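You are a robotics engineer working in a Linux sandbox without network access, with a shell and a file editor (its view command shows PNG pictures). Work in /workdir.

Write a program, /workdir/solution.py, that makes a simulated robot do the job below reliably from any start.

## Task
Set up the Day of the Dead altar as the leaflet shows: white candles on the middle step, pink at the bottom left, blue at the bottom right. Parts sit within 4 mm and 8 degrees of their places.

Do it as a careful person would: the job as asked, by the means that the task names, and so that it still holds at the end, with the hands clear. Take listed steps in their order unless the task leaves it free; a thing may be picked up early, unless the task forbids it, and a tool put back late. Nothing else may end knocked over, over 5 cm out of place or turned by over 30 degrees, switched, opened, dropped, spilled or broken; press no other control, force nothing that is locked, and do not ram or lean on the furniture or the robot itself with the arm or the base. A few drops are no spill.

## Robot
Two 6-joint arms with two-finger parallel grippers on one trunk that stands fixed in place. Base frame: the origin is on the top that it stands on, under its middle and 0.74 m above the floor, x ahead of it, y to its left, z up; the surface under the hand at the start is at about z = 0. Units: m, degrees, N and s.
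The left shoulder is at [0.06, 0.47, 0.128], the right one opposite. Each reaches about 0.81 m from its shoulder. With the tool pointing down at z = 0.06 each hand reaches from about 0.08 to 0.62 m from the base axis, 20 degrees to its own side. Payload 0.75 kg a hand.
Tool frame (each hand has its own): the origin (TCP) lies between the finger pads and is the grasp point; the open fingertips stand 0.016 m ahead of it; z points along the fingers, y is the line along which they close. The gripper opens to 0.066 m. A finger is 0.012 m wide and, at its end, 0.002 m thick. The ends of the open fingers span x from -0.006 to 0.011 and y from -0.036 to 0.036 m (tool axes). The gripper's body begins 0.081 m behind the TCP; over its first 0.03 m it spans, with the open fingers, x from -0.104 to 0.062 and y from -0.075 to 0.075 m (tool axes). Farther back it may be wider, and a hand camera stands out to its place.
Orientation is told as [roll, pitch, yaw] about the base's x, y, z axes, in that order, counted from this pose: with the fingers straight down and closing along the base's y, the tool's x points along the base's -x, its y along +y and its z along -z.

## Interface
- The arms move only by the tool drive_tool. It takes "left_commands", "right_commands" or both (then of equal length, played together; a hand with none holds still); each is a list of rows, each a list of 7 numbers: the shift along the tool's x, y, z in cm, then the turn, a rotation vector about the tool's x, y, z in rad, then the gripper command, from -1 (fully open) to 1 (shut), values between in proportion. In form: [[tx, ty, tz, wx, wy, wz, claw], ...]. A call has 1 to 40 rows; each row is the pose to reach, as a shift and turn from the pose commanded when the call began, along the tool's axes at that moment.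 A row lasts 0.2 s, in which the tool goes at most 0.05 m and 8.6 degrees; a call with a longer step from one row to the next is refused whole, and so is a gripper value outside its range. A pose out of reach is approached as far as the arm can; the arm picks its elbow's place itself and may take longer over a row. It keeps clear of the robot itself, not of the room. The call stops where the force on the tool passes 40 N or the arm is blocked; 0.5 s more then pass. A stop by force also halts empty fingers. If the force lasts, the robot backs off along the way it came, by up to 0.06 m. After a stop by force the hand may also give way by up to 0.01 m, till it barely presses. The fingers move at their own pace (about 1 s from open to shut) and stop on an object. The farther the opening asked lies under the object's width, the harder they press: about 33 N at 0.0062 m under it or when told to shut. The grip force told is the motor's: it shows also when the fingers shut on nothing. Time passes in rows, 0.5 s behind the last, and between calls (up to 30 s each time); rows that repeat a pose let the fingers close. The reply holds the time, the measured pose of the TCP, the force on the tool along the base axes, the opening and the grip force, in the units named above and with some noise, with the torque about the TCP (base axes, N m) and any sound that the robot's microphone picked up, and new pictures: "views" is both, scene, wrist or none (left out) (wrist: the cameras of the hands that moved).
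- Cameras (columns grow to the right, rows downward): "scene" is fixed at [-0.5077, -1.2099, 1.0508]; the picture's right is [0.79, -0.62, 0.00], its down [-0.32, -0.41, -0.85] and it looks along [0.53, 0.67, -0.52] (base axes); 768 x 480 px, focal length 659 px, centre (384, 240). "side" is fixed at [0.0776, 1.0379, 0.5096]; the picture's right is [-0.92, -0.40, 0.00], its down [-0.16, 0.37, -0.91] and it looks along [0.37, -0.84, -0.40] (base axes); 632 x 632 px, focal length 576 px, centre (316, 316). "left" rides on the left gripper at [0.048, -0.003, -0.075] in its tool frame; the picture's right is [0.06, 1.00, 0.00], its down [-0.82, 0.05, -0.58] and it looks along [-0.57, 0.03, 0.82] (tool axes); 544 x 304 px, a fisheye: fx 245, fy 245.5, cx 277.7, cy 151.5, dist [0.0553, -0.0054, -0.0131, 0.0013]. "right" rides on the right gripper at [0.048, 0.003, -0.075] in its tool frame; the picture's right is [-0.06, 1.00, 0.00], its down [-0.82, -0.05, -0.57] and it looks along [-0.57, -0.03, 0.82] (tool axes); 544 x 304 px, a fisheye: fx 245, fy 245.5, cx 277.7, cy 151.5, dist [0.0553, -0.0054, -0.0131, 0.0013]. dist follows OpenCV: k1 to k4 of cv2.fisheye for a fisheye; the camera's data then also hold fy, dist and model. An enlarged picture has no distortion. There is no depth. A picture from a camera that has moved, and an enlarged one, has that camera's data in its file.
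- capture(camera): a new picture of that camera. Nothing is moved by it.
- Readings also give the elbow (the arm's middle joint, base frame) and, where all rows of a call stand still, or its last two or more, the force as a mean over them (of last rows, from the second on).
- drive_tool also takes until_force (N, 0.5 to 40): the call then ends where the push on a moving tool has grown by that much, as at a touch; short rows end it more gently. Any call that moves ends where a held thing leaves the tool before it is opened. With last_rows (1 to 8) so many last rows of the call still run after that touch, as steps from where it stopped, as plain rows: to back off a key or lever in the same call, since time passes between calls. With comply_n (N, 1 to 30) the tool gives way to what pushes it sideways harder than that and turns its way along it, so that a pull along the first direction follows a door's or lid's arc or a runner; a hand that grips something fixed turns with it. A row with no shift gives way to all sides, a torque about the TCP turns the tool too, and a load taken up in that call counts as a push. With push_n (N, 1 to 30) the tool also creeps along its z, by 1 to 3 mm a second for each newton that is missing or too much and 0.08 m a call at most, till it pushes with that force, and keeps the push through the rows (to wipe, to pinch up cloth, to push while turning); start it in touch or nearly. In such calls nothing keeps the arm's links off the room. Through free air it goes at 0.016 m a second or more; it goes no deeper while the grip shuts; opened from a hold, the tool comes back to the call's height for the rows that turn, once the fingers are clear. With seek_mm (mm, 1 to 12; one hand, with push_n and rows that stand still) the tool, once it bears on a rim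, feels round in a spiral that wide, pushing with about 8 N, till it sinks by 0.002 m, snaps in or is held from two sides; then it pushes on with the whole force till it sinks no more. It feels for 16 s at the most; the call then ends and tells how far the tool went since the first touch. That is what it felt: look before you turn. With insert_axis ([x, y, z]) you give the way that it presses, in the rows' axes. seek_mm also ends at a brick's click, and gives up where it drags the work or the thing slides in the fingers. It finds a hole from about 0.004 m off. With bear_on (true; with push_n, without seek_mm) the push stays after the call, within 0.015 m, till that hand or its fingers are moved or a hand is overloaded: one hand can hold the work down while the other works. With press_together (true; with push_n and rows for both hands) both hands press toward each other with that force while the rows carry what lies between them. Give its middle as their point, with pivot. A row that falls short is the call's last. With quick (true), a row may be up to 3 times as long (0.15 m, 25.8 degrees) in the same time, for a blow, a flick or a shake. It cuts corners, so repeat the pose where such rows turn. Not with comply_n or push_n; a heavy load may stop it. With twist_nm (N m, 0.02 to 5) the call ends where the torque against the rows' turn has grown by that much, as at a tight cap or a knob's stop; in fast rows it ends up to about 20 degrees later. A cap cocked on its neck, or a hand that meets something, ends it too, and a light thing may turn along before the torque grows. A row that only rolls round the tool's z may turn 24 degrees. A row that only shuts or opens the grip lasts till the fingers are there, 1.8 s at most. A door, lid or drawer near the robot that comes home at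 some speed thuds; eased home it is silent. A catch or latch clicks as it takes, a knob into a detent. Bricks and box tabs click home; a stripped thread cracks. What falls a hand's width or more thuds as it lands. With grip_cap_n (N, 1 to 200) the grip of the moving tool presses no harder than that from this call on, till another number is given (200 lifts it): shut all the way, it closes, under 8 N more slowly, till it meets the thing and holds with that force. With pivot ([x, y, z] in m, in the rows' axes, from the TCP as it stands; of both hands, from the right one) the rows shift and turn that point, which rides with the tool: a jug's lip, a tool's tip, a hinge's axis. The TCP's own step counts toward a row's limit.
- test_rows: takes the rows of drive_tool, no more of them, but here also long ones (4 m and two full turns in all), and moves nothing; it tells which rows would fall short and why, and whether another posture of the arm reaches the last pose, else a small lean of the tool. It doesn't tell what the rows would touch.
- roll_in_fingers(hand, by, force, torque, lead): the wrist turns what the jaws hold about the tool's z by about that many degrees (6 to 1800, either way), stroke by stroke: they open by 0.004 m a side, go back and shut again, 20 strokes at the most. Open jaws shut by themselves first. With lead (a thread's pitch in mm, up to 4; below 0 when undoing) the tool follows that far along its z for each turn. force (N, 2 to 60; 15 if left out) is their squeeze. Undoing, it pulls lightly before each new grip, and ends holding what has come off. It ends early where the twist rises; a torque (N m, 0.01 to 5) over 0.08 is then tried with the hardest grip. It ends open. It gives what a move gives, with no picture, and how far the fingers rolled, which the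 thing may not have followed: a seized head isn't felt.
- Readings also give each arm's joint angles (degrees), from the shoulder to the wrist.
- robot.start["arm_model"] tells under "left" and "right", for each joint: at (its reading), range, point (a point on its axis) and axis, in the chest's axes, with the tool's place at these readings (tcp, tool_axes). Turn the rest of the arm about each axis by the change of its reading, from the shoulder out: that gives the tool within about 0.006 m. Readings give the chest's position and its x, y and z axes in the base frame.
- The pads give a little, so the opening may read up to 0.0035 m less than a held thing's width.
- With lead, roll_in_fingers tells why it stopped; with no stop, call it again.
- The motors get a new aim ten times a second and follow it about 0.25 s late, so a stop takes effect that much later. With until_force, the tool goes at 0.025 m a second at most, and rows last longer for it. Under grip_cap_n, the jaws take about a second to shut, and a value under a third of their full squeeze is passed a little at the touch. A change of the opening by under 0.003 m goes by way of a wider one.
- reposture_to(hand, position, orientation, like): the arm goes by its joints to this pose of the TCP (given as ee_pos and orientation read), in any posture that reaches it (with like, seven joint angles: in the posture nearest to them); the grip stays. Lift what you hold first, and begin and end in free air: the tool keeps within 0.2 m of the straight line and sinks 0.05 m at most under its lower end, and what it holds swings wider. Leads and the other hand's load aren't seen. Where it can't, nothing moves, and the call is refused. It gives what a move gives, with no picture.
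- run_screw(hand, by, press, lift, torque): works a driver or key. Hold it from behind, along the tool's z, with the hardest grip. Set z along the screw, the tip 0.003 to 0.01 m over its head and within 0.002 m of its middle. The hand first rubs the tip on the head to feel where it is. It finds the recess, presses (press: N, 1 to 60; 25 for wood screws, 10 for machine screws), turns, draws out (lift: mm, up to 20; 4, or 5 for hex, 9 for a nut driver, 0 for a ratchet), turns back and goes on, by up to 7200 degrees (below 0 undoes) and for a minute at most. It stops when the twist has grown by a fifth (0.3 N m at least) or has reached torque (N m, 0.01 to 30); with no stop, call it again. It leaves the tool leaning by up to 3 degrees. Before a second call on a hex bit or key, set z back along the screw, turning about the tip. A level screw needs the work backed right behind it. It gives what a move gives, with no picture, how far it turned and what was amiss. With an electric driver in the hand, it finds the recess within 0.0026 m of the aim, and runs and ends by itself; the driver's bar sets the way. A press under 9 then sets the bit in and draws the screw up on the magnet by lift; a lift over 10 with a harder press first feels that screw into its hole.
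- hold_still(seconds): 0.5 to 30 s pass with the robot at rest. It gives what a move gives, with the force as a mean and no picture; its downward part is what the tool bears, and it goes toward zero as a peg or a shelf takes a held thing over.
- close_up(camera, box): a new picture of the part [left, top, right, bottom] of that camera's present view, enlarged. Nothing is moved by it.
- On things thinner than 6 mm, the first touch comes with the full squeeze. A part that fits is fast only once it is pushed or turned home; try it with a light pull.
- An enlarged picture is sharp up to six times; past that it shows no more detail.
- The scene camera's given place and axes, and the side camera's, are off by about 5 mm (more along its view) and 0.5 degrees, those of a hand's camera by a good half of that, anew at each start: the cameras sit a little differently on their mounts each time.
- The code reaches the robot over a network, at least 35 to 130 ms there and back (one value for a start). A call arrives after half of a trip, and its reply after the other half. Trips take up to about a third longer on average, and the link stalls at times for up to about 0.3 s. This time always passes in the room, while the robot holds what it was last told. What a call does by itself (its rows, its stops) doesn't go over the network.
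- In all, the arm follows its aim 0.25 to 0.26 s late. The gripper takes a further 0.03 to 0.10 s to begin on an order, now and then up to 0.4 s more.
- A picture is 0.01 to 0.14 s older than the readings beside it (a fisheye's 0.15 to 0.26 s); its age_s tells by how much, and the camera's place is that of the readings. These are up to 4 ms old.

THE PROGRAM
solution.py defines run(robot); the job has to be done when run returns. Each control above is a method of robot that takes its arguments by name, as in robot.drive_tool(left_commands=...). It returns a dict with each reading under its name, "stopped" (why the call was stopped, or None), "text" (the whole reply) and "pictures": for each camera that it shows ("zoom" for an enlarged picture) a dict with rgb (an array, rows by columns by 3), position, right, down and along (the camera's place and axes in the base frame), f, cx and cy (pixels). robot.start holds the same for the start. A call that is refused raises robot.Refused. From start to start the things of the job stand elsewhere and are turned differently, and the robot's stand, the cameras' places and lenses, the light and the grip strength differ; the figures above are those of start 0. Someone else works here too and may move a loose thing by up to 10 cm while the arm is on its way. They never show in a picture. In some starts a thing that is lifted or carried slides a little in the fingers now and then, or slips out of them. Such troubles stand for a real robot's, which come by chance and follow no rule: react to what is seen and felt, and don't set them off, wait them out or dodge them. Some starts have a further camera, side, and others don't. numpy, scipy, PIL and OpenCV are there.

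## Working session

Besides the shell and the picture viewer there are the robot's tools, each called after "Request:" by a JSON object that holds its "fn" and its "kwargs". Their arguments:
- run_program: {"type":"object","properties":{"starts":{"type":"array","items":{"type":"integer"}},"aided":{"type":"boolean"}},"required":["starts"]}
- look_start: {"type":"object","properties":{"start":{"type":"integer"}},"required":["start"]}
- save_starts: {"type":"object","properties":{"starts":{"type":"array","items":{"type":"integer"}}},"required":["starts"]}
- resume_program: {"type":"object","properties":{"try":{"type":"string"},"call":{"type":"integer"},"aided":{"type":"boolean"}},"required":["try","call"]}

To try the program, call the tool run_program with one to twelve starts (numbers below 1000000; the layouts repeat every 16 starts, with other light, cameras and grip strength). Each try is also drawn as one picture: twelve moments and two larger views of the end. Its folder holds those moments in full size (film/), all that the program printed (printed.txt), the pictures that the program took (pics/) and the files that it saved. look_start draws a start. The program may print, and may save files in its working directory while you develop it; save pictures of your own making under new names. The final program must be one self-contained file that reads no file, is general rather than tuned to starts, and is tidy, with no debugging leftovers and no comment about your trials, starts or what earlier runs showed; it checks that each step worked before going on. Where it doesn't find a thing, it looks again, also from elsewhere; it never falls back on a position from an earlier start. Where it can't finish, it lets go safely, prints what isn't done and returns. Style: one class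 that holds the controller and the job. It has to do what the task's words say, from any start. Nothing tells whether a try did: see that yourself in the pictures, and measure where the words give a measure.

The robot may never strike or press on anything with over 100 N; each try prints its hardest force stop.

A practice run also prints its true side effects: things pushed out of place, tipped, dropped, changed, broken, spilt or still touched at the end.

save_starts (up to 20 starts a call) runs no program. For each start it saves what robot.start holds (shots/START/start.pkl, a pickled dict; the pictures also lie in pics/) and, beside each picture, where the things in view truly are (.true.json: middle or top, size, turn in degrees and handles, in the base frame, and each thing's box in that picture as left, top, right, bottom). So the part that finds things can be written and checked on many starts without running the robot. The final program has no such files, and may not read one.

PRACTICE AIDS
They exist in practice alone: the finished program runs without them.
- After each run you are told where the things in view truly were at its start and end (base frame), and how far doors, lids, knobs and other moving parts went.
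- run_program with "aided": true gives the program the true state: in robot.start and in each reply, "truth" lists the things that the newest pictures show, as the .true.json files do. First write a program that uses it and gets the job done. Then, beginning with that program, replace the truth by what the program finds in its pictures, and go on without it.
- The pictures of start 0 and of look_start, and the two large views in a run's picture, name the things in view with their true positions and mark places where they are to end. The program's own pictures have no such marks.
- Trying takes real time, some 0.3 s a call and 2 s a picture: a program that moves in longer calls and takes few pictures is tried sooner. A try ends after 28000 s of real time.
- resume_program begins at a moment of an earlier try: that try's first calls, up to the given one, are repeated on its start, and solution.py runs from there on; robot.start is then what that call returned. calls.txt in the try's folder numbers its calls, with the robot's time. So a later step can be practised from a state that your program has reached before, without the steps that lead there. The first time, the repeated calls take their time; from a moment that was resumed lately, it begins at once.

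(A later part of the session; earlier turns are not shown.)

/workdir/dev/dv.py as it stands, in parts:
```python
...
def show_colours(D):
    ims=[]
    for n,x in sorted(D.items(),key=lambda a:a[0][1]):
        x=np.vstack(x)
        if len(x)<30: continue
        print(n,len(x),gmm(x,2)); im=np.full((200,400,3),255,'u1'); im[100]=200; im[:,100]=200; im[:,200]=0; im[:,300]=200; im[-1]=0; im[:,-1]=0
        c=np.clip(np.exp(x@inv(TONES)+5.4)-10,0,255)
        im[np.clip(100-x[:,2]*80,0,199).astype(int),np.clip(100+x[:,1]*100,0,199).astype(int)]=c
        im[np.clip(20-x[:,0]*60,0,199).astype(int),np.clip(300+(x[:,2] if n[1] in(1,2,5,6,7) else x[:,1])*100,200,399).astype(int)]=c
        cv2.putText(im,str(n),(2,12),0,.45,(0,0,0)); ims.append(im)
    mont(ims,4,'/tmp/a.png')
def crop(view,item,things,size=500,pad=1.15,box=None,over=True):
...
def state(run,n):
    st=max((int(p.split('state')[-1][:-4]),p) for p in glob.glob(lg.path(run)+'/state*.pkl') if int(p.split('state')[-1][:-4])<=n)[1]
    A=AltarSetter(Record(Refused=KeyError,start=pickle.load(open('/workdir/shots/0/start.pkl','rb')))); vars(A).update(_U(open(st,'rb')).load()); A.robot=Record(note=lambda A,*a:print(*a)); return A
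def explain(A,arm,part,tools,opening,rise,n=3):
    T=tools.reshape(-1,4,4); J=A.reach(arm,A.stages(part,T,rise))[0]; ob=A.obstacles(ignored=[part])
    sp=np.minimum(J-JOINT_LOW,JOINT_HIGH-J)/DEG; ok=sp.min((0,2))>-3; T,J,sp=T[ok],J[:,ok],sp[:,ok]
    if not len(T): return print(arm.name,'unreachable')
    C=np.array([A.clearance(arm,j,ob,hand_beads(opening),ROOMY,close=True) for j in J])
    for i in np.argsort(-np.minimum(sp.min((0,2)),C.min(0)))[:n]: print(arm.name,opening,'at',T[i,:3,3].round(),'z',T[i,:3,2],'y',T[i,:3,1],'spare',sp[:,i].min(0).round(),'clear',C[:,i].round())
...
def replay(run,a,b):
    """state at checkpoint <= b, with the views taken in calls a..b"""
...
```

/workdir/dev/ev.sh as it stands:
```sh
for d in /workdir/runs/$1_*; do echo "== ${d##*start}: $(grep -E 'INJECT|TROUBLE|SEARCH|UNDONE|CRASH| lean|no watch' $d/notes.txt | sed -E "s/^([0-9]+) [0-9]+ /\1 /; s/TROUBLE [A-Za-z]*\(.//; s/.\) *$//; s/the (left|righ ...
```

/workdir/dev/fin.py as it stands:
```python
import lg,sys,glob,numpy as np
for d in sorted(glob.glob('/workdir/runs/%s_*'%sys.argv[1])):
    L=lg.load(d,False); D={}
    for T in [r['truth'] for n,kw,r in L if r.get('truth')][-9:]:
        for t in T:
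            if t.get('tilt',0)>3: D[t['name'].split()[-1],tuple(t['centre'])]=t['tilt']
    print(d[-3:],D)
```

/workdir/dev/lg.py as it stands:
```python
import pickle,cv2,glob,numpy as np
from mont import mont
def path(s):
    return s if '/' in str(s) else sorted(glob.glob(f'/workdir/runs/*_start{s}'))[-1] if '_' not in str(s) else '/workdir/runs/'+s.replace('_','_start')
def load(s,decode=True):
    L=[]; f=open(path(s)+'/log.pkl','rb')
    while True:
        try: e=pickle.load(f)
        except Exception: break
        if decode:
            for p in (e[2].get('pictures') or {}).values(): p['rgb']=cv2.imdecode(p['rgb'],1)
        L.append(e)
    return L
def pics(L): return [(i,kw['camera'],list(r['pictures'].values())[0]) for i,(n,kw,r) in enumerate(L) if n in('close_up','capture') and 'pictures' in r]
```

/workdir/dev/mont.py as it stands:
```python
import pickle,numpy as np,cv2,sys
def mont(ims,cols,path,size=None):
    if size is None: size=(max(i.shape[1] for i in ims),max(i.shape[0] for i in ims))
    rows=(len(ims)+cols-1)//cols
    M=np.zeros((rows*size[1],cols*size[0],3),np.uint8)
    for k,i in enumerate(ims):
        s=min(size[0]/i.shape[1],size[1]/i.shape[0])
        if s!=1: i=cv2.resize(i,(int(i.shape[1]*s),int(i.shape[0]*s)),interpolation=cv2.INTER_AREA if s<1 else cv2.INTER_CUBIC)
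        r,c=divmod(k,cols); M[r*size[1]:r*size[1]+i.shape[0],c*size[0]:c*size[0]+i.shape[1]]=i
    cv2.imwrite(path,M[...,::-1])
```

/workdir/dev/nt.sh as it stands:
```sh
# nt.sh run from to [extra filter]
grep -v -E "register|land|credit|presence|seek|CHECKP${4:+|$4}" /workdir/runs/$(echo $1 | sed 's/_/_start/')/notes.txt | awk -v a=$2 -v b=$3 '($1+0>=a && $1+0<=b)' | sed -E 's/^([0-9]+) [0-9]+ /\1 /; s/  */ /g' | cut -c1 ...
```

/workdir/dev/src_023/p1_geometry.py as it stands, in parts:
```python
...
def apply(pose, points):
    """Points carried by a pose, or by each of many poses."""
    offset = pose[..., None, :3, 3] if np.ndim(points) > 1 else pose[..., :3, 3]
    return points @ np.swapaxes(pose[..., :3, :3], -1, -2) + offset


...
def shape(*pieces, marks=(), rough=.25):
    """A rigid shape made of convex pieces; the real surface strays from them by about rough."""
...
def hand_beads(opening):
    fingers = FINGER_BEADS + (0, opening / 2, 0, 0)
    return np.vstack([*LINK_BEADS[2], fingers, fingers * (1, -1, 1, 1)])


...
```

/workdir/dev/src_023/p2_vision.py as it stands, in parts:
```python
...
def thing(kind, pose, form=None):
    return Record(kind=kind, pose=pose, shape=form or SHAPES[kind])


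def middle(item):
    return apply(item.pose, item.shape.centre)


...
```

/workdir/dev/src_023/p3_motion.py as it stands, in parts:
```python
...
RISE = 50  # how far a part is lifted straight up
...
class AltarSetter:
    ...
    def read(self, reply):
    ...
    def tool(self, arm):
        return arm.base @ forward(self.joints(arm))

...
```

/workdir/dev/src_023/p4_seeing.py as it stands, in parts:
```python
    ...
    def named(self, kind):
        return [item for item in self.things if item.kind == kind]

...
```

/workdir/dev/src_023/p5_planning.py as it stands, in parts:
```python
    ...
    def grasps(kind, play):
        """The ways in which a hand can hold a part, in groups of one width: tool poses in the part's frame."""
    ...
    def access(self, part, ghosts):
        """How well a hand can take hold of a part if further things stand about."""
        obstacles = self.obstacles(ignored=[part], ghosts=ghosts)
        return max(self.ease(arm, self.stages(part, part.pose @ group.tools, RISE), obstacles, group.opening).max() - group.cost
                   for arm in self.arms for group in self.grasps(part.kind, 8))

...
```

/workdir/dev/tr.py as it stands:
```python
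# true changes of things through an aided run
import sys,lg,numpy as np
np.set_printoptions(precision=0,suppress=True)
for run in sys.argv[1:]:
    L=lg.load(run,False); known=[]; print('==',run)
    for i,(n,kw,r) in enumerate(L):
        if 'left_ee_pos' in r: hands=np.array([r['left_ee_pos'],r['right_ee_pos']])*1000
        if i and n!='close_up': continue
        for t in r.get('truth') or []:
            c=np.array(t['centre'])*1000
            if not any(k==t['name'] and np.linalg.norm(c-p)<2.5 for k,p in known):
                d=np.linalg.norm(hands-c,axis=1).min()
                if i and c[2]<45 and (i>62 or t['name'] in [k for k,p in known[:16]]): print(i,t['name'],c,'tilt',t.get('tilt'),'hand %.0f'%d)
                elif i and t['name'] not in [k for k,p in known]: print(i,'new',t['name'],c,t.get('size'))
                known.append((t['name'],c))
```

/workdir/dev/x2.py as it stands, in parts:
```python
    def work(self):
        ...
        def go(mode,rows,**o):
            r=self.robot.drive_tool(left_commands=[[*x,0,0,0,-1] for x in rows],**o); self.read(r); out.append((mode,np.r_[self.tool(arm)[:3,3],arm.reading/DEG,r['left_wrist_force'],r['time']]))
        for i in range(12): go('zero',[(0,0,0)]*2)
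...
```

Request:
{"fn": "run_program", "kwargs": {"starts": [60,61,62,63,64,65,66,67,68,69,70,71], "aided": true}}

```text
start 60: the program ran to its end; ended at 1311 s after 550 calls; force stops 0; side effects: none; picture: runs/023_start60/film.png
truly, at the start (base frame, m): wooden cross middle [0.465, -0.287, 0.084], turned -92.0 degrees; clay candlestick middle [0.307, 0.251, 0.022], turned 31.0 degrees; altar candle middle [0.392, -0.209, 0.052], turned -92.0 degrees; clay candlestick middle [0.102, 0.18, 0.022], turned -102.0 degrees; altar candle middle [0.389, -0.309, 0.052], turned -92.0 degrees; clay candlestick middle [0.204, 0.054, 0.022], turned 174.0 degrees; altar candle middle [0.388, -0.359, 0.052], turned -92.0 degrees; clay candlestick middle [0.224, 0.326, 0.022], turned -29.0 degrees; altar candle middle [0.391, -0.259, 0.052], turned -92.0 degrees; bud vase middle [0.252, 0.405, 0.029], turned 98.0 degrees; paper marigold middle [0.586, -0.321, 0.014], turned -147.0 degrees; bud vase middle [0.435, 0.255, 0.029], turned 165.0 degrees; paper marigold middle [0.611, -0.192, 0.014], turned 107.0 degrees; cane arch middle [0.51, 0.367, 0.117], turned -92.0 degrees; vine ring middle [0.604, -0.037, 0.008], turned 145.0 degrees; gourd bowl middle [0.412, -0.525, 0.021], turned 124.0 degrees
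truly, at the end (base frame, m): wooden cross middle [0.46, 0.02, 0.136], turned 89.0 degrees; clay candlestick middle [0.281, 0.155, 0.049], turned 16.0 degrees; altar candle middle [0.374, 0.114, 0.127], turned -2.0 degrees; clay candlestick middle [0.375, -0.075, 0.081], turned -119.0 degrees; altar candle middle [0.375, -0.074, 0.127], turned -106.0 degrees; clay candlestick middle [0.374, 0.113, 0.081], turned 145.0 degrees; altar candle middle [0.281, 0.155, 0.095], turned 37.0 degrees; clay candlestick middle [0.28, -0.116, 0.049], turned -166.0 degrees; altar candle middle [0.28, -0.115, 0.095], turned -62.0 degrees; bud vase middle [0.453, 0.09, 0.12], turned -128.0 degrees; paper marigold middle [0.453, 0.09, 0.157], turned 113.0 degrees; bud vase middle [0.453, -0.051, 0.12], turned -134.0 degrees; paper marigold middle [0.452, -0.051, 0.157], turned 146.0 degrees; cane arch middle [0.49, 0.02, 0.169], turned -90.0 degrees; vine ring middle [0.375, 0.02, 0.067], turned -76.0 degrees; gourd bowl middle [0.374, 0.02, 0.088], turned -145.0 degrees
The altar is set up.
real 1600 cpu 157

start 61: the program ran to its end; ended at 1828 s after 651 calls; force stops 0; side effects: none; picture: runs/023_start61/film.png
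truly, at the start (base frame, m): wooden cross middle [0.408, -0.155, 0.084], turned -78.0 degrees; clay candlestick middle [0.209, 0.077, 0.022], turned 18.0 degrees; altar candle middle [0.319, -0.098, 0.052], turned -78.0 degrees; clay candlestick middle [0.194, 0.334, 0.022], turned 38.0 degrees; altar candle middle [0.34, -0.196, 0.052], turned -78.0 degrees; clay candlestick middle [0.566, 0.143, 0.022], turned 45.0 degrees; altar candle middle [0.351, -0.245, 0.052], turned -78.0 degrees; clay candlestick middle [0.399, 0.355, 0.022], turned 152.0 degrees; altar candle middle [0.329, -0.147, 0.052], turned -78.0 degrees; bud vase middle [0.182, 0.559, 0.029], turned 18.0 degrees; paper marigold middle [0.513, -0.167, 0.014], turned -4.0 degrees; bud vase middle [0.334, 0.479, 0.029], turned -40.0 degrees; paper marigold middle [0.618, -0.063, 0.014], turned -112.0 degrees; cane arch middle [0.526, 0.47, 0.117], turned -90.0 degrees; vine ring middle [0.232, 0.424, 0.008], turned 86.0 degrees; gourd bowl middle [0.119, -0.038, 0.021], turned -85.0 degrees
truly, at the end (base frame, m): wooden cross middle [0.46, 0.12, 0.136], turned 88.0 degrees; clay candlestick middle [0.376, 0.024, 0.081], turned 3.0 degrees; altar candle middle [0.377, 0.214, 0.127], turned -57.0 degrees; clay candlestick middle [0.28, 0.255, 0.049], turned 38.0 degrees; altar candle middle [0.376, 0.025, 0.127], turned -107.0 degrees; clay candlestick middle [0.28, -0.014, 0.049], turned 62.0 degrees; altar candle middle [0.28, 0.256, 0.095], turned -135.0 degrees; clay candlestick middle [0.376, 0.214, 0.081], turned 93.0 degrees; altar candle middle [0.281, -0.014, 0.095], turned -64.0 degrees; bud vase middle [0.452, 0.19, 0.12], turned 113.0 degrees; paper marigold middle [0.451, 0.19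, 0.157], turned -157.0 degrees; bud vase middle [0.452, 0.049, 0.12], turned 91.0 degrees; paper marigold middle [0.452, 0.048, 0.157], turned -124.0 degrees; cane arch middle [0.49, 0.12, 0.169], turned -90.0 degrees; vine ring middle [0.375, 0.121, 0.067], turned 2.0 degrees; gourd bowl middle [0.376, 0.122, 0.088], turned -3.0 degrees
The altar is set up.
real 1952 cpu 191

start 62: the program ran to its end; ended at 1146 s after 455 calls; force stops 0; side effects: none; picture: runs/023_start62/film.png
truly, at the start (base frame, m): wooden cross middle [0.439, -0.284, 0.084], turned -81.0 degrees; clay candlestick middle [0.311, 0.514, 0.022], turned 106.0 degrees; altar candle middle [0.354, -0.221, 0.052], turned -81.0 degrees; clay candlestick middle [0.073, 0.265, 0.022], turned -140.0 degrees; altar candle middle [0.369, -0.32, 0.052], turned -81.0 degrees; clay candlestick middle [0.257, 0.314, 0.022], turned 115.0 degrees; altar candle middle [0.377, -0.369, 0.052], turned -81.0 degrees; clay candlestick middle [0.134, 0.17, 0.022], turned 86.0 degrees; altar candle middle [0.362, -0.271, 0.052], turned -81.0 degrees; bud vase middle [0.238, 0.409, 0.029], turned 51.0 degrees; paper marigold middle [0.041, -0.129, 0.014], turned 84.0 degrees; bud vase middle [0.143, 0.236, 0.029], turned -2.0 degrees; paper marigold middle [0.57, -0.142, 0.014], turned 171.0 degrees; cane arch middle [0.471, 0.39, 0.117], turned -88.0 degrees; vine ring middle [0.547, -0.025, 0.008], turned 102.0 degrees; gourd bowl middle [0.243, -0.398, 0.021], turned -107.0 degrees
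truly, at the end (base frame, m): wooden cross middle [0.41, 0.02, 0.136], turned -90.0 degrees; clay candlestick middle [0.325, -0.074, 0.081], turned 121.0 degrees; altar candle middle [0.326, 0.115, 0.127], turned 21.0 degrees; clay candlestick middle [0.231, -0.115, 0.049], turned 101.0 degrees; altar candle middle [0.325, -0.075, 0.127], turned -89.0 degrees; clay candlestick middle [0.229, 0.154, 0.049], turned 98.0 degrees; altar candle middle [0.229, 0.154, 0.095], turned 18.0 degrees; clay candlestick middle [0.326, 0.115, 0.081], turned 87.0 degrees; altar candle middle [0.23, -0.115, 0.095], turned -63.0 degrees; bud vase middle [0.402, 0.089, 0.12], turned -173.0 degrees; paper marigold middle [0.402, 0.088, 0.157], turned 103.0 degrees; bud vase middle [0.402, -0.051, 0.12], turned -60.0 degrees; paper marigold middle [0.403, -0.051, 0.157], turned 164.0 degrees; cane arch middle [0.44, 0.02, 0.169], turned -90.0 degrees; vine ring middle [0.325, 0.019, 0.067], turned 9.0 degrees; gourd bowl middle [0.325, 0.019, 0.088], turned 29.0 degrees
The altar is set up.
real 1394 cpu 149

start 63: the program ran to its end; ended at 1485 s after 532 calls; force stops 0; side effects: none; picture: runs/023_start63/film.png
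truly, at the start (base frame, m): wooden cross middle [0.526, -0.232, 0.084], turned -87.0 degrees; clay candlestick middle [0.409, 0.416, 0.022], turned 25.0 degrees; altar candle middle [0.447, -0.161, 0.052], turned -87.0 degrees; clay candlestick middle [0.438, 0.569, 0.022], turned 87.0 degrees; altar candle middle [0.453, -0.261, 0.052], turned -87.0 degrees; clay candlestick middle [0.611, 0.077, 0.022], turned 91.0 degrees; altar candle middle [0.456, -0.311, 0.052], turned -87.0 degrees; clay candlestick middle [0.32, 0.337, 0.022], turned -67.0 degrees; altar candle middle [0.45, -0.211, 0.052], turned -87.0 degrees; bud vase middle [0.45, 0.497, 0.029], turned 16.0 degrees; paper marigold middle [0.314, -0.142, 0.013], turned 115.0 degrees; bud vase middle [0.175, 0.343, 0.029], turned -67.0 degrees; paper marigold middle [0.114, -0.091, 0.014], turned 70.0 degrees; cane arch middle [0.515, 0.405, 0.117], turned -90.0 degrees; vine ring middle [0.411, 0.302, 0.008], turned -69.0 degrees; gourd bowl middle [0.227, -0.357, 0.021], turned 9.0 degrees
truly, at the end (base frame, m): wooden cross middle [0.46, 0.07, 0.136], turned 90.0 degrees; clay candlestick middle [0.374, -0.025, 0.081], turned 54.0 degrees; altar candle middle [0.375, 0.166, 0.127], turned -14.0 degrees; clay candlestick middle [0.375, 0.166, 0.081], turned -75.0 degrees; altar candle middle [0.374, -0.025, 0.127], turned -119.0 degrees; clay candlestick middle [0.548, 0.056, 0.022], turned 93.0 degrees; altar candle middle [0.28, 0.206, 0.095], turned 28.0 degrees; clay candlestick middle [0.28, 0.206, 0.049], turned -87.0 degrees; altar candle middle [0.45, -0.211, 0.052], turned -87.0 degrees; bud vase middle [0.453, -0.001, 0.12], turned -26.0 degrees; paper marigold middle [0.453, 0.0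, 0.157], turned 95.0 degrees; bud vase middle [0.433, 0.106, 0.114], turned 159.0 degrees; paper marigold middle [0.413, 0.054, 0.096], turned 154.0 degrees; cane arch middle [0.49, 0.069, 0.169], turned -90.0 degrees; vine ring middle [0.375, 0.07, 0.067], turned 34.0 degrees; gourd bowl middle [0.375, 0.07, 0.088], turned -100.0 degrees
Not done: vase, marigold, candlestick, blue candle
real 1724 cpu 200

start 64: the program ran to its end; ended at 1183 s after 452 calls; force stops 0; side effects: none; picture: runs/023_start64/film.png
truly, at the start (base frame, m): wooden cross middle [0.46, -0.274, 0.084], turned -62.0 degrees; clay candlestick middle [0.356, 0.316, 0.022], turned 100.0 degrees; altar candle middle [0.359, -0.242, 0.052], turned -62.0 degrees; clay candlestick middle [0.117, 0.228, 0.022], turned 128.0 degrees; altar candle middle [0.405, -0.331, 0.052], turned -62.0 degrees; clay candlestick middle [0.297, 0.457, 0.022], turned -173.0 degrees; altar candle middle [0.429, -0.375, 0.052], turned -62.0 degrees; clay candlestick middle [0.199, 0.293, 0.022], turned 178.0 degrees; altar candle middle [0.382, -0.287, 0.052], turned -62.0 degrees; bud vase middle [0.293, 0.538, 0.029], turned 17.0 degrees; paper marigold middle [0.536, -0.383, 0.013], turned 163.0 degrees; bud vase middle [0.407, 0.502, 0.029], turned -172.0 degrees; paper marigold middle [0.666, -0.046, 0.014], turned 90.0 degrees; cane arch middle [0.507, 0.428, 0.117], turned -91.0 degrees; vine ring middle [0.6, 0.125, 0.008], turned 144.0 degrees; gourd bowl middle [0.212, -0.315, 0.021], turned 22.0 degrees
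truly, at the end (base frame, m): wooden cross middle [0.46, 0.07, 0.136], turned 88.0 degrees; clay candlestick middle [0.375, 0.163, 0.081], turned 57.0 degrees; altar candle middle [0.375, 0.163, 0.127], turned 46.0 degrees; clay candlestick middle [0.281, 0.206, 0.049], turned 156.0 degrees; altar candle middle [0.375, -0.025, 0.127], turned -99.0 degrees; clay candlestick middle [0.375, -0.026, 0.081], turned -7.0 degrees; altar candle middle [0.281, 0.206, 0.095], turned -92.0 degrees; clay candlestick middle [0.281, -0.065, 0.049], turned 149.0 degrees; altar candle middle [0.281, -0.065, 0.095], turned -27.0 degrees; bud vase middle [0.451, 0.139, 0.12], turned 110.0 degrees; paper marigold middle [0.453, 0.139, 0.157], turned 178.0 degrees; bud vase middle [0.453, 0.001, 0.12], turned -82.0 degrees; paper marigold middle [0.453, 0.0, 0.157], turned 77.0 degrees; cane arch middle [0.49, 0.07, 0.169], turned -90.0 degrees; vine ring middle [0.376, 0.069, 0.067], turned -159.0 degrees; gourd bowl middle [0.376, 0.069, 0.088], turned 126.0 degrees
The altar is set up.
real 1416 cpu 138

start 65: the program ran to its end; ended at 1065 s after 424 calls; force stops 0; side effects: none; picture: runs/023_start65/film.png
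truly, at the start (base frame, m): wooden cross middle [0.377, -0.361, 0.084], turned -103.0 degrees; clay candlestick middle [0.108, 0.091, 0.022], turned 124.0 degrees; altar candle middle [0.32, -0.272, 0.052], turned -103.0 degrees; clay candlestick middle [0.22, 0.5, 0.022], turned -151.0 degrees; altar candle middle [0.298, -0.369, 0.052], turned -103.0 degrees; clay candlestick middle [0.193, 0.366, 0.022], turned 25.0 degrees; altar candle middle [0.287, -0.418, 0.052], turned -103.0 degrees; clay candlestick middle [0.131, 0.267, 0.022], turned -70.0 degrees; altar candle middle [0.309, -0.32, 0.052], turned -103.0 degrees; bud vase middle [0.041, 0.214, 0.029], turned -98.0 degrees; paper marigold middle [0.51, -0.081, 0.014], turned 84.0 degrees; bud vase middle [0.3, 0.456, 0.029], turned -33.0 degrees; paper marigold middle [0.197, -0.186, 0.027], turned 140.0 degrees; cane arch middle [0.412, 0.345, 0.117], turned -89.0 degrees; vine ring middle [0.309, 0.297, 0.008], turned 109.0 degrees; gourd bowl middle [0.179, -0.329, 0.021], turned 28.0 degrees
truly, at the end (base frame, m): wooden cross middle [0.36, 0.02, 0.136], turned -90.0 degrees; clay candlestick middle [0.275, 0.115, 0.081], turned 79.0 degrees; altar candle middle [0.275, 0.115, 0.127], turned -105.0 degrees; clay candlestick middle [0.181, -0.114, 0.049], turned -16.0 degrees; altar candle middle [0.276, -0.074, 0.127], turned -104.0 degrees; clay candlestick middle [0.181, 0.156, 0.049], turned -3.0 degrees; altar candle middle [0.181, 0.156, 0.095], turned -138.0 degrees; clay candlestick middle [0.275, -0.075, 0.081], turned 153.0 degrees; altar candle middle [0.182, -0.114, 0.095], turned -51.0 degrees; bud vase middle [0.352, -0.05, 0.12], turned 174.0 degrees; paper marigold middle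 [0.354, 0.091, 0.157], turned 75.0 degrees; bud vase middle [0.353, 0.09, 0.12], turned 72.0 degrees; paper marigold middle [0.352, -0.049, 0.157], turned -60.0 degrees; cane arch middle [0.39, 0.02, 0.169], turned -90.0 degrees; vine ring middle [0.275, 0.021, 0.067], turned 4.0 degrees; gourd bowl middle [0.275, 0.021, 0.088], turned 135.0 degrees
The altar is set up.
real 1432 cpu 165

start 66: the program ran to its end; ended at 1272 s after 490 calls; force stops 0; side effects: none; picture: runs/023_start66/film.png
truly, at the start (base frame, m): wooden cross middle [0.436, -0.225, 0.084], turned -96.0 degrees; clay candlestick middle [0.214, 0.284, 0.022], turned 3.0 degrees; altar candle middle [0.369, -0.142, 0.052], turned -96.0 degrees; clay candlestick middle [0.238, 0.353, 0.022], turned -23.0 degrees; altar candle middle [0.359, -0.242, 0.052], turned -96.0 degrees; clay candlestick middle [0.312, 0.321, 0.022], turned 145.0 degrees; altar candle middle [0.353, -0.291, 0.052], turned -96.0 degrees; clay candlestick middle [0.354, 0.577, 0.022], turned -152.0 degrees; altar candle middle [0.364, -0.192, 0.052], turned -96.0 degrees; bud vase middle [0.217, 0.536, 0.029], turned -39.0 degrees; paper marigold middle [0.681, -0.277, 0.014], turned 29.0 degrees; bud vase middle [0.349, 0.447, 0.029], turned -23.0 degrees; paper marigold middle [0.604, -0.12, 0.013], turned -16.0 degrees; cane arch middle [0.517, 0.442, 0.117], turned -92.0 degrees; vine ring middle [0.603, -0.001, 0.008], turned 13.0 degrees; gourd bowl middle [0.403, -0.479, 0.021], turned -24.0 degrees
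truly, at the end (base frame, m): wooden cross middle [0.46, 0.07, 0.136], turned 89.0 degrees; clay candlestick middle [0.279, 0.204, 0.049], turned 1.0 degrees; altar candle middle [0.376, 0.167, 0.127], turned -111.0 degrees; clay candlestick middle [0.279, -0.064, 0.049], turned 174.0 degrees; altar candle middle [0.375, -0.024, 0.127], turned -103.0 degrees; clay candlestick middle [0.375, -0.025, 0.081], turned -156.0 degrees; altar candle middle [0.279, 0.204, 0.095], turned 15.0 degrees; clay candlestick middle [0.376, 0.166, 0.081], turned 119.0 degrees; altar candle middle [0.28, -0.064, 0.095], turned -83.0 degrees; bud vase middle [0.453, 0.139, 0.12], turned 65.0 degrees; paper marigold middle [0.452, 0.14, 0.157], turned 81.0 degrees; bud vase middle [0.453, 0.0, 0.12], turned 62.0 degrees; paper marigold middle [0.452, 0.0, 0.157], turned 82.0 degrees; cane arch middle [0.49, 0.07, 0.169], turned -90.0 degrees; vine ring middle [0.375, 0.071, 0.067], turned 133.0 degrees; gourd bowl middle [0.375, 0.071, 0.088], turned 96.0 degrees
The altar is set up.
real 1494 cpu 160

start 67: the program ran to its end; ended at 1263 s after 491 calls; force stops 0; side effects: none; picture: runs/023_start67/film.png
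truly, at the start (base frame, m): wooden cross middle [0.45, -0.184, 0.084], turned -87.0 degrees; clay candlestick middle [0.112, 0.04, 0.022], turned -152.0 degrees; altar candle middle [0.371, -0.112, 0.052], turned -87.0 degrees; clay candlestick middle [0.311, 0.436, 0.022], turned 54.0 degrees; altar candle middle [0.376, -0.212, 0.052], turned -87.0 degrees; clay candlestick middle [0.049, 0.172, 0.022], turned 107.0 degrees; altar candle middle [0.378, -0.262, 0.052], turned -87.0 degrees; clay candlestick middle [0.139, 0.58, 0.022], turned -44.0 degrees; altar candle middle [0.373, -0.162, 0.052], turned -87.0 degrees; bud vase middle [0.275, 0.33, 0.029], turned 118.0 degrees; paper marigold middle [0.177, -0.279, 0.014], turned -135.0 degrees; bud vase middle [0.489, 0.268, 0.029], turned 168.0 degrees; paper marigold middle [0.303, -0.351, 0.013], turned -115.0 degrees; cane arch middle [0.483, 0.451, 0.117], turned -94.0 degrees; vine ring middle [0.502, 0.17, 0.008], turned 165.0 degrees; gourd bowl middle [0.199, -0.133, 0.021], turned -88.0 degrees
truly, at the end (base frame, m): wooden cross middle [0.41, 0.12, 0.136], turned 89.0 degrees; clay candlestick middle [0.326, 0.215, 0.081], turned -137.0 degrees; altar candle middle [0.326, 0.215, 0.127], turned -88.0 degrees; clay candlestick middle [0.23, 0.255, 0.049], turned 12.0 degrees; altar candle middle [0.325, 0.024, 0.127], turned -102.0 degrees; clay candlestick middle [0.325, 0.025, 0.081], turned -178.0 degrees; altar candle middle [0.23, 0.256, 0.095], turned -134.0 degrees; clay candlestick middle [0.231, -0.015, 0.049], turned 92.0 degrees; altar candle middle [0.231, -0.015, 0.095], turned -57.0 degrees; bud vase middle [0.403, 0.189, 0.12], turned -135.0 degrees; paper marigold middle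 [0.403, 0.189, 0.157], turned 105.0 degrees; bud vase middle [0.402, 0.05, 0.12], turned -64.0 degrees; paper marigold middle [0.402, 0.05, 0.157], turned 90.0 degrees; cane arch middle [0.44, 0.12, 0.169], turned -90.0 degrees; vine ring middle [0.326, 0.121, 0.067], turned 174.0 degrees; gourd bowl middle [0.326, 0.122, 0.088], turned -51.0 degrees
The altar is set up.
real 1529 cpu 166

start 68: the program ran to its end; ended at 1553 s after 563 calls; force stops 0; side effects: none; picture: runs/023_start68/film.png
truly, at the start (base frame, m): wooden cross middle [0.495, -0.205, 0.084], turned -90.0 degrees; clay candlestick middle [0.205, 0.113, 0.022], turned 23.0 degrees; altar candle middle [0.42, -0.129, 0.052], turned -90.0 degrees; clay candlestick middle [0.323, 0.311, 0.022], turned 143.0 degrees; altar candle middle [0.42, -0.23, 0.052], turned -90.0 degrees; clay candlestick middle [0.401, 0.477, 0.022], turned -180.0 degrees; altar candle middle [0.42, -0.28, 0.052], turned -90.0 degrees; clay candlestick middle [0.423, 0.613, 0.022], turned -80.0 degrees; altar candle middle [0.42, -0.18, 0.052], turned -90.0 degrees; bud vase middle [0.292, 0.506, 0.029], turned 89.0 degrees; paper marigold middle [0.446, -0.094, 0.032], turned -150.0 degrees; bud vase middle [0.189, 0.266, 0.029], turned -115.0 degrees; paper marigold middle [0.489, -0.397, 0.014], turned 54.0 degrees; cane arch middle [0.516, 0.443, 0.117], turned -94.0 degrees; vine ring middle [0.326, 0.605, 0.008], turned -36.0 degrees; gourd bowl middle [0.311, -0.339, 0.021], turned -114.0 degrees
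truly, at the end (base frame, m): wooden cross middle [0.46, 0.12, 0.136], turned 90.0 degrees; clay candlestick middle [0.28, 0.254, 0.049], turned 6.0 degrees; altar candle middle [0.377, 0.215, 0.127], turned -110.0 degrees; clay candlestick middle [0.28, -0.016, 0.049], turned 158.0 degrees; altar candle middle [0.376, 0.024, 0.127], turned -114.0 degrees; clay candlestick middle [0.375, 0.024, 0.081], turned 150.0 degrees; altar candle middle [0.28, 0.254, 0.095], turned -140.0 degrees; clay candlestick middle [0.376, 0.215, 0.081], turned -169.0 degrees; altar candle middle [0.28, -0.015, 0.095], turned -76.0 degrees; bud vase middle [0.453, 0.189, 0.12], turned -176.0 degrees; paper marigold middle [0.453, 0.049, 0.157], turned -84.0 degrees; bud vase middle [0.452, 0.05, 0.12], turned 163.0 degrees; paper marigold middle [0.453, 0.189, 0.157], turned 62.0 degrees; cane arch middle [0.49, 0.12, 0.169], turned -90.0 degrees; vine ring middle [0.375, 0.122, 0.067], turned -122.0 degrees; gourd bowl middle [0.375, 0.122, 0.088], turned 9.0 degrees
The altar is set up.
real 1859 cpu 243

start 69: the program ran to its end; ended at 1053 s after 422 calls; force stops 0; side effects: none; picture: runs/023_start69/film.png
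truly, at the start (base frame, m): wooden cross middle [0.575, -0.126, 0.084], turned -96.0 degrees; clay candlestick middle [0.385, 0.576, 0.022], turned 71.0 degrees; altar candle middle [0.507, -0.044, 0.052], turned -96.0 degrees; clay candlestick middle [0.384, 0.43, 0.022], turned 96.0 degrees; altar candle middle [0.497, -0.144, 0.052], turned -96.0 degrees; clay candlestick middle [0.5, 0.275, 0.022], turned 90.0 degrees; altar candle middle [0.492, -0.193, 0.052], turned -96.0 degrees; clay candlestick middle [0.165, 0.363, 0.022], turned -25.0 degrees; altar candle middle [0.502, -0.094, 0.052], turned -96.0 degrees; bud vase middle [0.399, 0.339, 0.029], turned -29.0 degrees; paper marigold middle [0.189, -0.248, 0.014], turned 142.0 degrees; bud vase middle [0.21, 0.524, 0.029], turned 176.0 degrees; paper marigold middle [0.203, -0.127, 0.014], turned 88.0 degrees; cane arch middle [0.482, 0.473, 0.117], turned -87.0 degrees; vine ring middle [0.134, 0.26, 0.008], turned 178.0 degrees; gourd bowl middle [0.31, -0.367, 0.021], turned 169.0 degrees
truly, at the end (base frame, m): wooden cross middle [0.41, 0.12, 0.136], turned 89.0 degrees; clay candlestick middle [0.326, 0.215, 0.081], turned -20.0 degrees; altar candle middle [0.326, 0.024, 0.127], turned -122.0 degrees; clay candlestick middle [0.326, 0.024, 0.081], turned 67.0 degrees; altar candle middle [0.326, 0.215, 0.127], turned -26.0 degrees; clay candlestick middle [0.23, -0.015, 0.049], turned -29.0 degrees; altar candle middle [0.231, 0.255, 0.095], turned 1.0 degrees; clay candlestick middle [0.231, 0.255, 0.049], turned -72.0 degrees; altar candle middle [0.23, -0.015, 0.095], turned -66.0 degrees; bud vase middle [0.403, 0.049, 0.12], turned 77.0 degrees; paper marigold middle [0.403, 0.05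, 0.157], turned 102.0 degrees; bud vase middle [0.403, 0.189, 0.12], turned -77.0 degrees; paper marigold middle [0.402, 0.188, 0.157], turned 106.0 degrees; cane arch middle [0.44, 0.12, 0.169], turned -90.0 degrees; vine ring middle [0.325, 0.121, 0.067], turned 165.0 degrees; gourd bowl middle [0.325, 0.121, 0.088], turned -60.0 degrees
The altar is set up.
real 1366 cpu 152

start 70: the program ran to its end; ended at 1424 s after 508 calls; force stops 0; side effects: none; picture: runs/023_start70/film.png
truly, at the start (base frame, m): wooden cross middle [0.445, -0.205, 0.084], turned -90.0 degrees; clay candlestick middle [0.272, 0.311, 0.022], turned -108.0 degrees; altar candle middle [0.37, -0.13, 0.052], turned -90.0 degrees; clay candlestick middle [0.061, 0.229, 0.022], turned 111.0 degrees; altar candle middle [0.37, -0.23, 0.052], turned -90.0 degrees; clay candlestick middle [0.493, 0.129, 0.022], turned -88.0 degrees; altar candle middle [0.37, -0.28, 0.052], turned -90.0 degrees; clay candlestick middle [0.268, 0.415, 0.022], turned -34.0 degrees; altar candle middle [0.37, -0.18, 0.052], turned -90.0 degrees; bud vase middle [0.276, 0.489, 0.029], turned -106.0 degrees; paper marigold middle [0.577, 0.039, 0.013], turned 144.0 degrees; bud vase middle [0.349, 0.352, 0.029], turned -18.0 degrees; paper marigold middle [0.632, -0.229, 0.014], turned 61.0 degrees; cane arch middle [0.45, 0.466, 0.117], turned -91.0 degrees; vine ring middle [0.511, 0.206, 0.008], turned -88.0 degrees; gourd bowl middle [0.197, -0.238, 0.021], turned 176.0 degrees
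truly, at the end (base frame, m): wooden cross middle [0.41, 0.12, 0.136], turned 89.0 degrees; clay candlestick middle [0.325, 0.024, 0.081], turned -62.0 degrees; altar candle middle [0.326, 0.214, 0.127], turned -106.0 degrees; clay candlestick middle [0.23, 0.256, 0.049], turned 151.0 degrees; altar candle middle [0.326, 0.024, 0.127], turned -117.0 degrees; clay candlestick middle [0.327, 0.214, 0.081], turned -31.0 degrees; altar candle middle [0.231, 0.256, 0.095], turned -145.0 degrees; clay candlestick middle [0.23, -0.015, 0.049], turned -91.0 degrees; altar candle middle [0.23, -0.015, 0.095], turned -64.0 degrees; bud vase middle [0.403, 0.189, 0.12], turned 0.0 degrees; paper marigold middle [0.401, 0.189, 0.157], turned 121.0 degrees; bud vase middle [0.402, 0.05, 0.12], turned 161.0 degrees; paper marigold middle [0.402, 0.049, 0.157], turned 52.0 degrees; cane arch middle [0.442, 0.12, 0.169], turned -90.0 degrees; vine ring middle [0.325, 0.121, 0.067], turned 74.0 degrees; gourd bowl middle [0.325, 0.121, 0.088], turned -105.0 degrees
The altar is set up.
real 1542 cpu 168

start 71: the program ran to its end; ended at 1213 s after 484 calls; force stops 0; side effects: none; picture: runs/023_start71/film.png
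truly, at the start (base frame, m): wooden cross middle [0.552, -0.365, 0.084], turned -86.0 degrees; clay candlestick middle [0.146, 0.252, 0.022], turned 54.0 degrees; altar candle middle [0.472, -0.295, 0.052], turned -86.0 degrees; clay candlestick middle [0.148, 0.35, 0.022], turned -149.0 degrees; altar candle middle [0.479, -0.395, 0.052], turned -86.0 degrees; clay candlestick middle [0.276, 0.181, 0.022], turned 69.0 degrees; altar candle middle [0.482, -0.445, 0.052], turned -86.0 degrees; clay candlestick middle [0.406, 0.473, 0.022], turned -127.0 degrees; altar candle middle [0.476, -0.345, 0.052], turned -86.0 degrees; bud vase middle [0.062, 0.244, 0.029], turned 23.0 degrees; paper marigold middle [0.562, -0.196, 0.014], turned 176.0 degrees; bud vase middle [0.389, 0.191, 0.029], turned 52.0 degrees; paper marigold middle [0.364, -0.379, 0.014], turned 149.0 degrees; cane arch middle [0.523, 0.322, 0.117], turned -97.0 degrees; vine ring middle [0.641, -0.077, 0.008], turned 155.0 degrees; gourd bowl middle [0.251, -0.347, 0.021], turned -50.0 degrees
truly, at the end (base frame, m): wooden cross middle [0.46, -0.03, 0.136], turned -90.0 degrees; clay candlestick middle [0.375, -0.124, 0.081], turned -35.0 degrees; altar candle middle [0.377, 0.065, 0.127], turned -14.0 degrees; clay candlestick middle [0.28, -0.165, 0.049], turned 84.0 degrees; altar candle middle [0.375, -0.124, 0.127], turned -102.0 degrees; clay candlestick middle [0.377, 0.064, 0.081], turned 53.0 degrees; altar candle middle [0.281, 0.105, 0.095], turned -57.0 degrees; clay candlestick middle [0.281, 0.104, 0.049], turned 169.0 degrees; altar candle middle [0.28, -0.165, 0.095], turned -40.0 degrees; bud vase middle [0.453, 0.04, 0.12], turned -98.0 degrees; paper marigold middle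 [0.452, -0.1, 0.157], turned 113.0 degrees; bud vase middle [0.452, -0.1, 0.12], turned 154.0 degrees; paper marigold middle [0.452, 0.041, 0.157], turned 76.0 degrees; cane arch middle [0.49, -0.03, 0.169], turned -90.0 degrees; vine ring middle [0.375, -0.031, 0.067], turned 160.0 degrees; gourd bowl middle [0.375, -0.031, 0.088], turned -19.0 degrees
The altar is set up.
real 1437 cpu 150
```

```bash
cd /workdir/dev; sh ev.sh 023 600; python fin.py 023
```

```text
== 60: ; 249 things have been moved; 550 UNDONE []
== 61: ; 212 things have been moved; 231 fingers missed marigoldx5; 327 marigold slipped out; 348 lean 1.50; 651 UNDONE []
== 62: ; 186 things have been moved; 281 lean 0.75; 455 UNDONE []
== 63: ; 66 fingers missed candlestick; 293 candlestick is out of reach; 312 vase slipped out; 324 vase is out of reachx3; 400 candlestick is out of reachx3; 532 UNDONE [vase, marigold, candlestick, blue candle]
== 64: ; 452 UNDONE []
== 65: ; 424 UNDONE []
== 66: ; 436 fingers missed tamal; 451 things have been moved; 490 UNDONE []
== 67: ; 176 fingers missed vasex2; 272 lean 0.75; 491 UNDONE []
== 68: ; 66 fingers missed tamal; 178 things have been moved; 252 fingers missed marigold; 283 no watch; 563 UNDONE []
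== 69: ; 422 UNDONE []
== 70: ; 60 SEARCH leaflet: 1; 209 vase slipped out; 260 things have been moved; 508 UNDONE []
== 71: ; 175 things have been moved; 484 UNDONE []
t60 {}
t61 {('bowl', (0.376, 0.122, 0.088)): 5}
t62 {('bowl', (0.325, 0.019, 0.088)): 4}
t63 {('vase', (0.433, 0.106, 0.114)): 102, ('marigold', (0.413, 0.054, 0.096)): 110}
t64 {}
t65 {}
t66 {}
t67 {('bowl', (0.326, 0.122, 0.088)): 4}
t68 {}
t69 {}
t70 {}
t71 {}
```

```bash
cd /workdir/dev; sh nt.sh 023_63 55 100 "dipped|lowered|recheck|measure"; echo ...;  sh nt.sh 023_63 285 326 "dipped|lowered|recheck.*(stick|candle|block|rack|ring|bowl|plate|tamal)|measure"; python tr.py 023_63 | head -20 | cut -c1-150
```

```text
59 back candlestick [614.22 72.52 21.85]
59 move candlestick left -17.92 [614.22 72.52 21.85] to [140. 60. 0.] tilt 30.00 open 46
62 before grasp 0.85 [ 0.31 -0.26 -0.18] [-0.28 -0.11 -0.54] [0.77 0.85 0.87 0.85] candlestick
63 at grasp [-0.22 0.77 -0.62 -0. -0.16 -0.05]
64 width 0.00 30
66 TROUBLE RuntimeError('the fingers missed the candlestick') 
78 move arch left -16.83 [519.35 400.64 115.56] to [493.41 65.81 58. ] tilt 41.41 open 27
81 before grasp 0.76 [-0.08 0.41 0.83] [ 0.17 0.19 -0.01] [0.76 0.77 0.76 0.78] arch
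82 at grasp [-1.34 0.54 0.11 -0.36 -0.24 -0.12]
83 width 9.70 11
...
293 placed 0.74 [ 0.03 -0.97 0.37] [-1.17 1.09 0.02] [0.74 0.75 0.74 0.73] candlestick
293 TROUBLE RuntimeError('the candlestick is out of reach') 
305 recheck 0.69 [-0.17 -0.63 0.45] [0.02 0.04 0.06] [0.69 0.7 0.7 0.69] arch
305 recheck 0.85 [-0.74 0.76 0.94] [-0.08 -0.16 0.68] [0.85] cross
305 recheck 0.39 [-12.62 -24.88 7.85] [ 4.24 -3.27 -16.88] [0.11 0.13 0.34 0.39] vase
305 recheck 0.78 [-0.39 0.69 -0.39] [-0.41 -0.08 0.18] [0.78 0.8 0.78 0.77] vase
305 recheck 0.20 [ -7.54 -17.61 -29.99] [-19.67 -3.66 25.7 ] [0.01 0.01 0.07 0.2 ] marigold
305 recheck 0.81 [ 0.47 -0.34 -0.22] [0.29 0.13 0. ] [0.81] marigold
305 move vase left -18.00 [443.61 110.37 127.64] to [455.6 135.91 91. ] tilt 40.00 open 60
308 before grasp 0.55 [-1.51 1.69 5.81] [ -6.49 -13.69 -1.09] [0.35 0.48 0.55 0.57] vase
309 at grasp [ 0.67 2.37 -1.02 -0.01 0.08 -0.37]
310 width 47.80 44
312 TROUBLE RuntimeError('the left arm stopped: the vase slipped out') 
324 recheck 0.65 [ 0.19 0.1 -0.79] [-0.07 0.05 0.04] [0.65 0.65 0.65 0.65] arch
324 recheck 0.81 [ 0.03 -0.09 -0.88] [0.49 0.17 0.29] [0.81] cross
324 recheck 0.83 [ 0.38 -1.03 -0.82] [ 1.09 0.46 -0.01] [0.83] vase
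324 recheck 0.81 [ 0.62 -2.31 -0.33] [ 0.51 -0.62 -0.39] [0.74 0.81 0.83 0.8 ] marigold
324 recheck 0.33 [ -3.59 -13.23 -12.38] [ 19.47 -17.54 9.9 ] [0.17 0.17 0.22 0.33] marigold
324 TROUBLE RuntimeError('the vase is out of reach') 
== 023_63
72 clay candlestick [548.  56.  22.] tilt 0 hand 239
367 gourd bowl [138.  83.  21.] tilt 0 hand 108
```

```bash
cd /workdir/dev; cat > mv.py <<'EOF'
import lg,sys,numpy as np
L=lg.load(sys.argv[1],False); a,b=int(sys.argv[2]),int(sys.argv[3]); seen={}
for i,(n,kw,r) in enumerate(L[:b+1]):
    if 'left_ee_pos' in r: P=[(np.array(r[h+'_ee_pos'])*1000).round().astype(int).tolist() for h in('left','right')]
    for t in r.get('truth',[]):
        if not any(k in t['name'] for k in sys.argv[4:]): continue
        c=np.array(t['centre'])*1000; S=seen.setdefault(t['name'],[])
        if all(np.linalg.norm(c-s)>1.8 for s in S):
            S.append(c)
            if i>=a: print(i,n,t['name'],c.round(),t.get('tilt'),P)
EOF
python mv.py 023_63 120 326 vase marig | tail -12; sh nt.sh 023_63 200 294 "dipped|lowered|recheck|measure|at grasp|width|before"; python - <<'EOF'
from dv import *
A=state('023_63',78); p=[t for t in A.named('candlestick') if middle(t)[0]>500][0]; print(middle(p))
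dr=[thing(t.kind,t.goal) for t in A.tasks]; print(A.access(p,dr[:11]),A.access(p,[]))
A=state('023_63',293); p=[t for t in A.named('candlestick') if middle(t)[0]>500][0]; print(middle(p),A.access(p,[]))
for a in A.arms:
  for g in A.grasps('candlestick',8)[:1]: explain(A,a,p,p.pose@g.tools,g.opening,RISE,2)
EOF
```

```text
198 drive_tool paper marigold [ 315. -146.   84.] 84 [[385, 119, 332], [328, -144, 96]]
199 drive_tool paper marigold [432.   0. 223.] 9 [[385, 119, 334], [433, -12, 231]]
202 drive_tool paper marigold [453.  -1. 208.] 1 [[385, 119, 334], [453, -15, 215]]
203 drive_tool paper marigold [454.   0. 196.] 1 [[385, 119, 334], [454, -14, 203]]
204 drive_tool paper marigold [453.   0. 157.] 0 [[385, 119, 335], [453, -15, 165]]
251 drive_tool bud vase [438. 107. 116.] 85 [[376, 165, 105], [344, 19, 253]]
251 drive_tool paper marigold [417.  74. 117.] 89 [[376, 165, 105], [344, 19, 253]]
309 drive_tool bud vase [441. 104. 116.] 97 [[433, 104, 142], [375, -16, 246]]
309 drive_tool paper marigold [425.  69. 113.] 93 [[433, 104, 142], [375, -16, 246]]
310 drive_tool paper marigold [422.  70. 111.] 95 [[434, 104, 142], [375, -16, 246]]
311 drive_tool bud vase [432. 106. 114.] 102 [[434, 104, 162], [374, -17, 245]]
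311 drive_tool paper marigold [411.  55.  96.] 111 [[434, 104, 162], [374, -17, 245]]
206 sunk 1.53 marigold
210 placed 0.71 [ 0.6 0.11 -0.93] [-0.09 -0.16 0.02] [0.71 0.74 0.74 0.75] marigold
210 move ring left -24.23 [414.87 298.55 8.91] to [378.42 66.11 59. ] tilt 10.00 open 28
226 placed 0.89 [-0.19 -0.18 1.03] [ 0.19 0.46 -0.16] [0.89] ring
226 move bowl right -14.56 [ 229.64 -359.56 21.68] to [378.42 66.11 67. ] tilt 21.14 open 22
241 placed 0.88 [ 0.42 0.39 -0.1 ] [-0.81 -0.8 -0.14] [0.88] bowl
241 move candlestick left -12.90 [442.59 565.34 22.46] to [378.67 161.11 59. ] tilt 10.00 open 46
258 placed 0.87 [ 0.84 -0.01 -0.06] [1.88 2.01 0.03] [0.87] candlestick
258 move candlestick left -14.39 [413.61 412.08 22.76] to [378.16 -28.88 59. ] tilt 20.00 open 46
273 placed 0.89 [-0.09 0.75 -0.12] [1.13 0.34 0.03] [0.89] candlestick
273 move candlestick left -12.67 [323.66 332.9 22.21] to [283.77 201.37 27. ] tilt 0.00 open 46
293 placed 0.74 [ 0.03 -0.97 0.37] [-1.17 1.09 0.02] [0.74 0.75 0.74 0.73] candlestick
293 TROUBLE RuntimeError('the candlestick is out of reach') 
[551.4   51.7   22.04]
-inf -inf
[551.4   51.7   22.04] -inf
left 38 at [552.  55.  41.] z [-0.18 -0.62 -0.77] y [ 0.96 -0.28  0.  ] spare [ 91.  -1.  -2. 111.  31.  84.] clear [-3. 11. 14. -0.  4.  6.  9.]
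left 38 at [552.  59.  37.] z [-0.01 -0.64 -0.77] y [-1.    0.02 -0.  ] spare [ 90.  14.  23. 110.  48.  54.] clear [-9. -4.  3.  4. -4.  5.  7.]
right 38 at [551.  45.  38.] z [ 0.02  0.94 -0.34] y [-1.    0.02 -0.  ] spare [86.  1. 17. 69. 38. 60.] clear [-14. -16. -14.  -1. -16.  -8. -16.]
right 38 at [551.  49.  41.] z [ 0.01  0.64 -0.77] y [-1.    0.02 -0.  ] spare [ 81.  -0.  -2. 118.  47. 107.] clear [-16.  -7. -13. -17. -14. -11. -12.]
```

```bash
cd /workdir/dev; awk '$1>=247 && $1<=258' ../runs/023_start63/notes.txt | grep -v register | cut -c1-140; python - <<'EOF'
from dv import *
L=lg.load('023_63',False); A=state('023_63',241); arm=A.arms[0]; held=min(A.named('candlestick'),key=lambda t:norm(middle(t)-[442,565,22]))
for i in range(246,254):
    n,kw,r=L[i]
    if 'left_ee_pos' in r:
        A.read(r); T=A.tool(arm); H=hand_beads(28); P=apply(T,H[:,:3])
        d={t.kind+str(int(middle(t)[1])):(cKDTree(apply(t.pose,t.shape.skin)).query(P)[0]-H[:,3]) for t in A.things if t.kind in('marigold','arch','cross')}
        print(i,n,list(kw)[0],T[:3,3].round(),'z',T[:3,2],'x',T[:3,0],r['left_wrist_force'],{k:(round(v.min()),H[v.argmin()].round().tolist()) for k,v in d.items() if v.min()<30})
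        print('     ',[(np.round(np.array(t['centre'])*1000).tolist(),t.get('tilt')) for t in r['truth'] if ('marig' in t['name'] or 'vase' in t['name']) and t['centre'][1]>.03])
A,V=replay('023_63',248,257)
mont([cv2.resize(v.rgb,None,fx=.7,fy=.7,interpolation=cv2.INTER_AREA) for v in V[:2]],2,'/tmp/a.png')
EOF
```

```text
250 675   measure 0.82 [ 1.88 -0.16 -2.56 -0.35 -9.08  0.03] [0.76 0.82 0.78 0.8 ]
251 683    land [-0.27 -0.86] [-5.53]
252 684    land [-0.15 -0.99] [-5.22]
253 685    land [-0.22 -0.45] [-3.23]
254 687   dipped -1.50 [1.95 0.95 1.5 ]
258 693   placed 0.87 [ 0.84 -0.01 -0.06] [1.88 2.01 0.03] [0.87] candlestick
258 693    credit 0.87 candlestick
258 693 CHECKPOINT
258 693 move candlestick left -14.39 [413.61 412.08  22.76] to [378.16 -28.88  59.  ] tilt 20.00 open 46
246 drive_tool left_commands [444. 567.  40.] z [ 0.17  0.04 -0.98] x [-0.96 -0.2  -0.17] [-0.8, -1.1, 0.1] {}
      [([453.0, 139.0, 120.0], 0), ([453.0, 139.0, 157.0], 0)]
247 drive_tool left_commands [441. 565. 110.] z [ 0.16  0.04 -0.99] x [-0.96 -0.2  -0.17] [1.1, 0.4, -4.8] {}
      [([453.0, 139.0, 120.0], 0), ([453.0, 139.0, 157.0], 0)]
248 drive_tool left_commands [379. 163. 136.] z [ 0.04 -0.16 -0.99] x [-0.26  0.95 -0.17] [-0.5, -0.3, 1.9] {'marigold134': (29, [-22.0, 25.0, -88.0, 17.0])}
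      [([453.0, 139.0, 120.0], 0), ([453.0, 139.0, 157.0], 0)]
251 drive_tool left_commands [376. 159. 105.] z [-0.01  0.   -1.  ] x [ 0.87  0.5  -0.01] [0.7, -0.6, 1.2] {'marigold134': (13, [22.0, 25.0, -88.0, 17.0])}
      [([438.0, 107.0, 116.0], 85), ([417.0, 74.0, 117.0], 89)]
252 drive_tool left_commands [376. 159. 105.] z [-0.01  0.   -1.  ] x [ 0.86  0.5  -0.01] [1.1, -0.1, 2.1] {'marigold134': (13, [22.0, 25.0, -88.0, 17.0])}
      [([438.0, 107.0, 116.0], 85), ([417.0, 74.0, 117.0], 89)]
253 drive_tool left_commands [376. 159. 103.] z [-0.01  0.   -1.  ] x [ 0.87  0.5  -0.01] [1.6, -2.4, 2.1] {'marigold134': (13, [22.0, 25.0, -88.0, 17.0])}
      [([438.0, 107.0, 116.0], 85), ([417.0, 74.0, 117.0], 89)]
```

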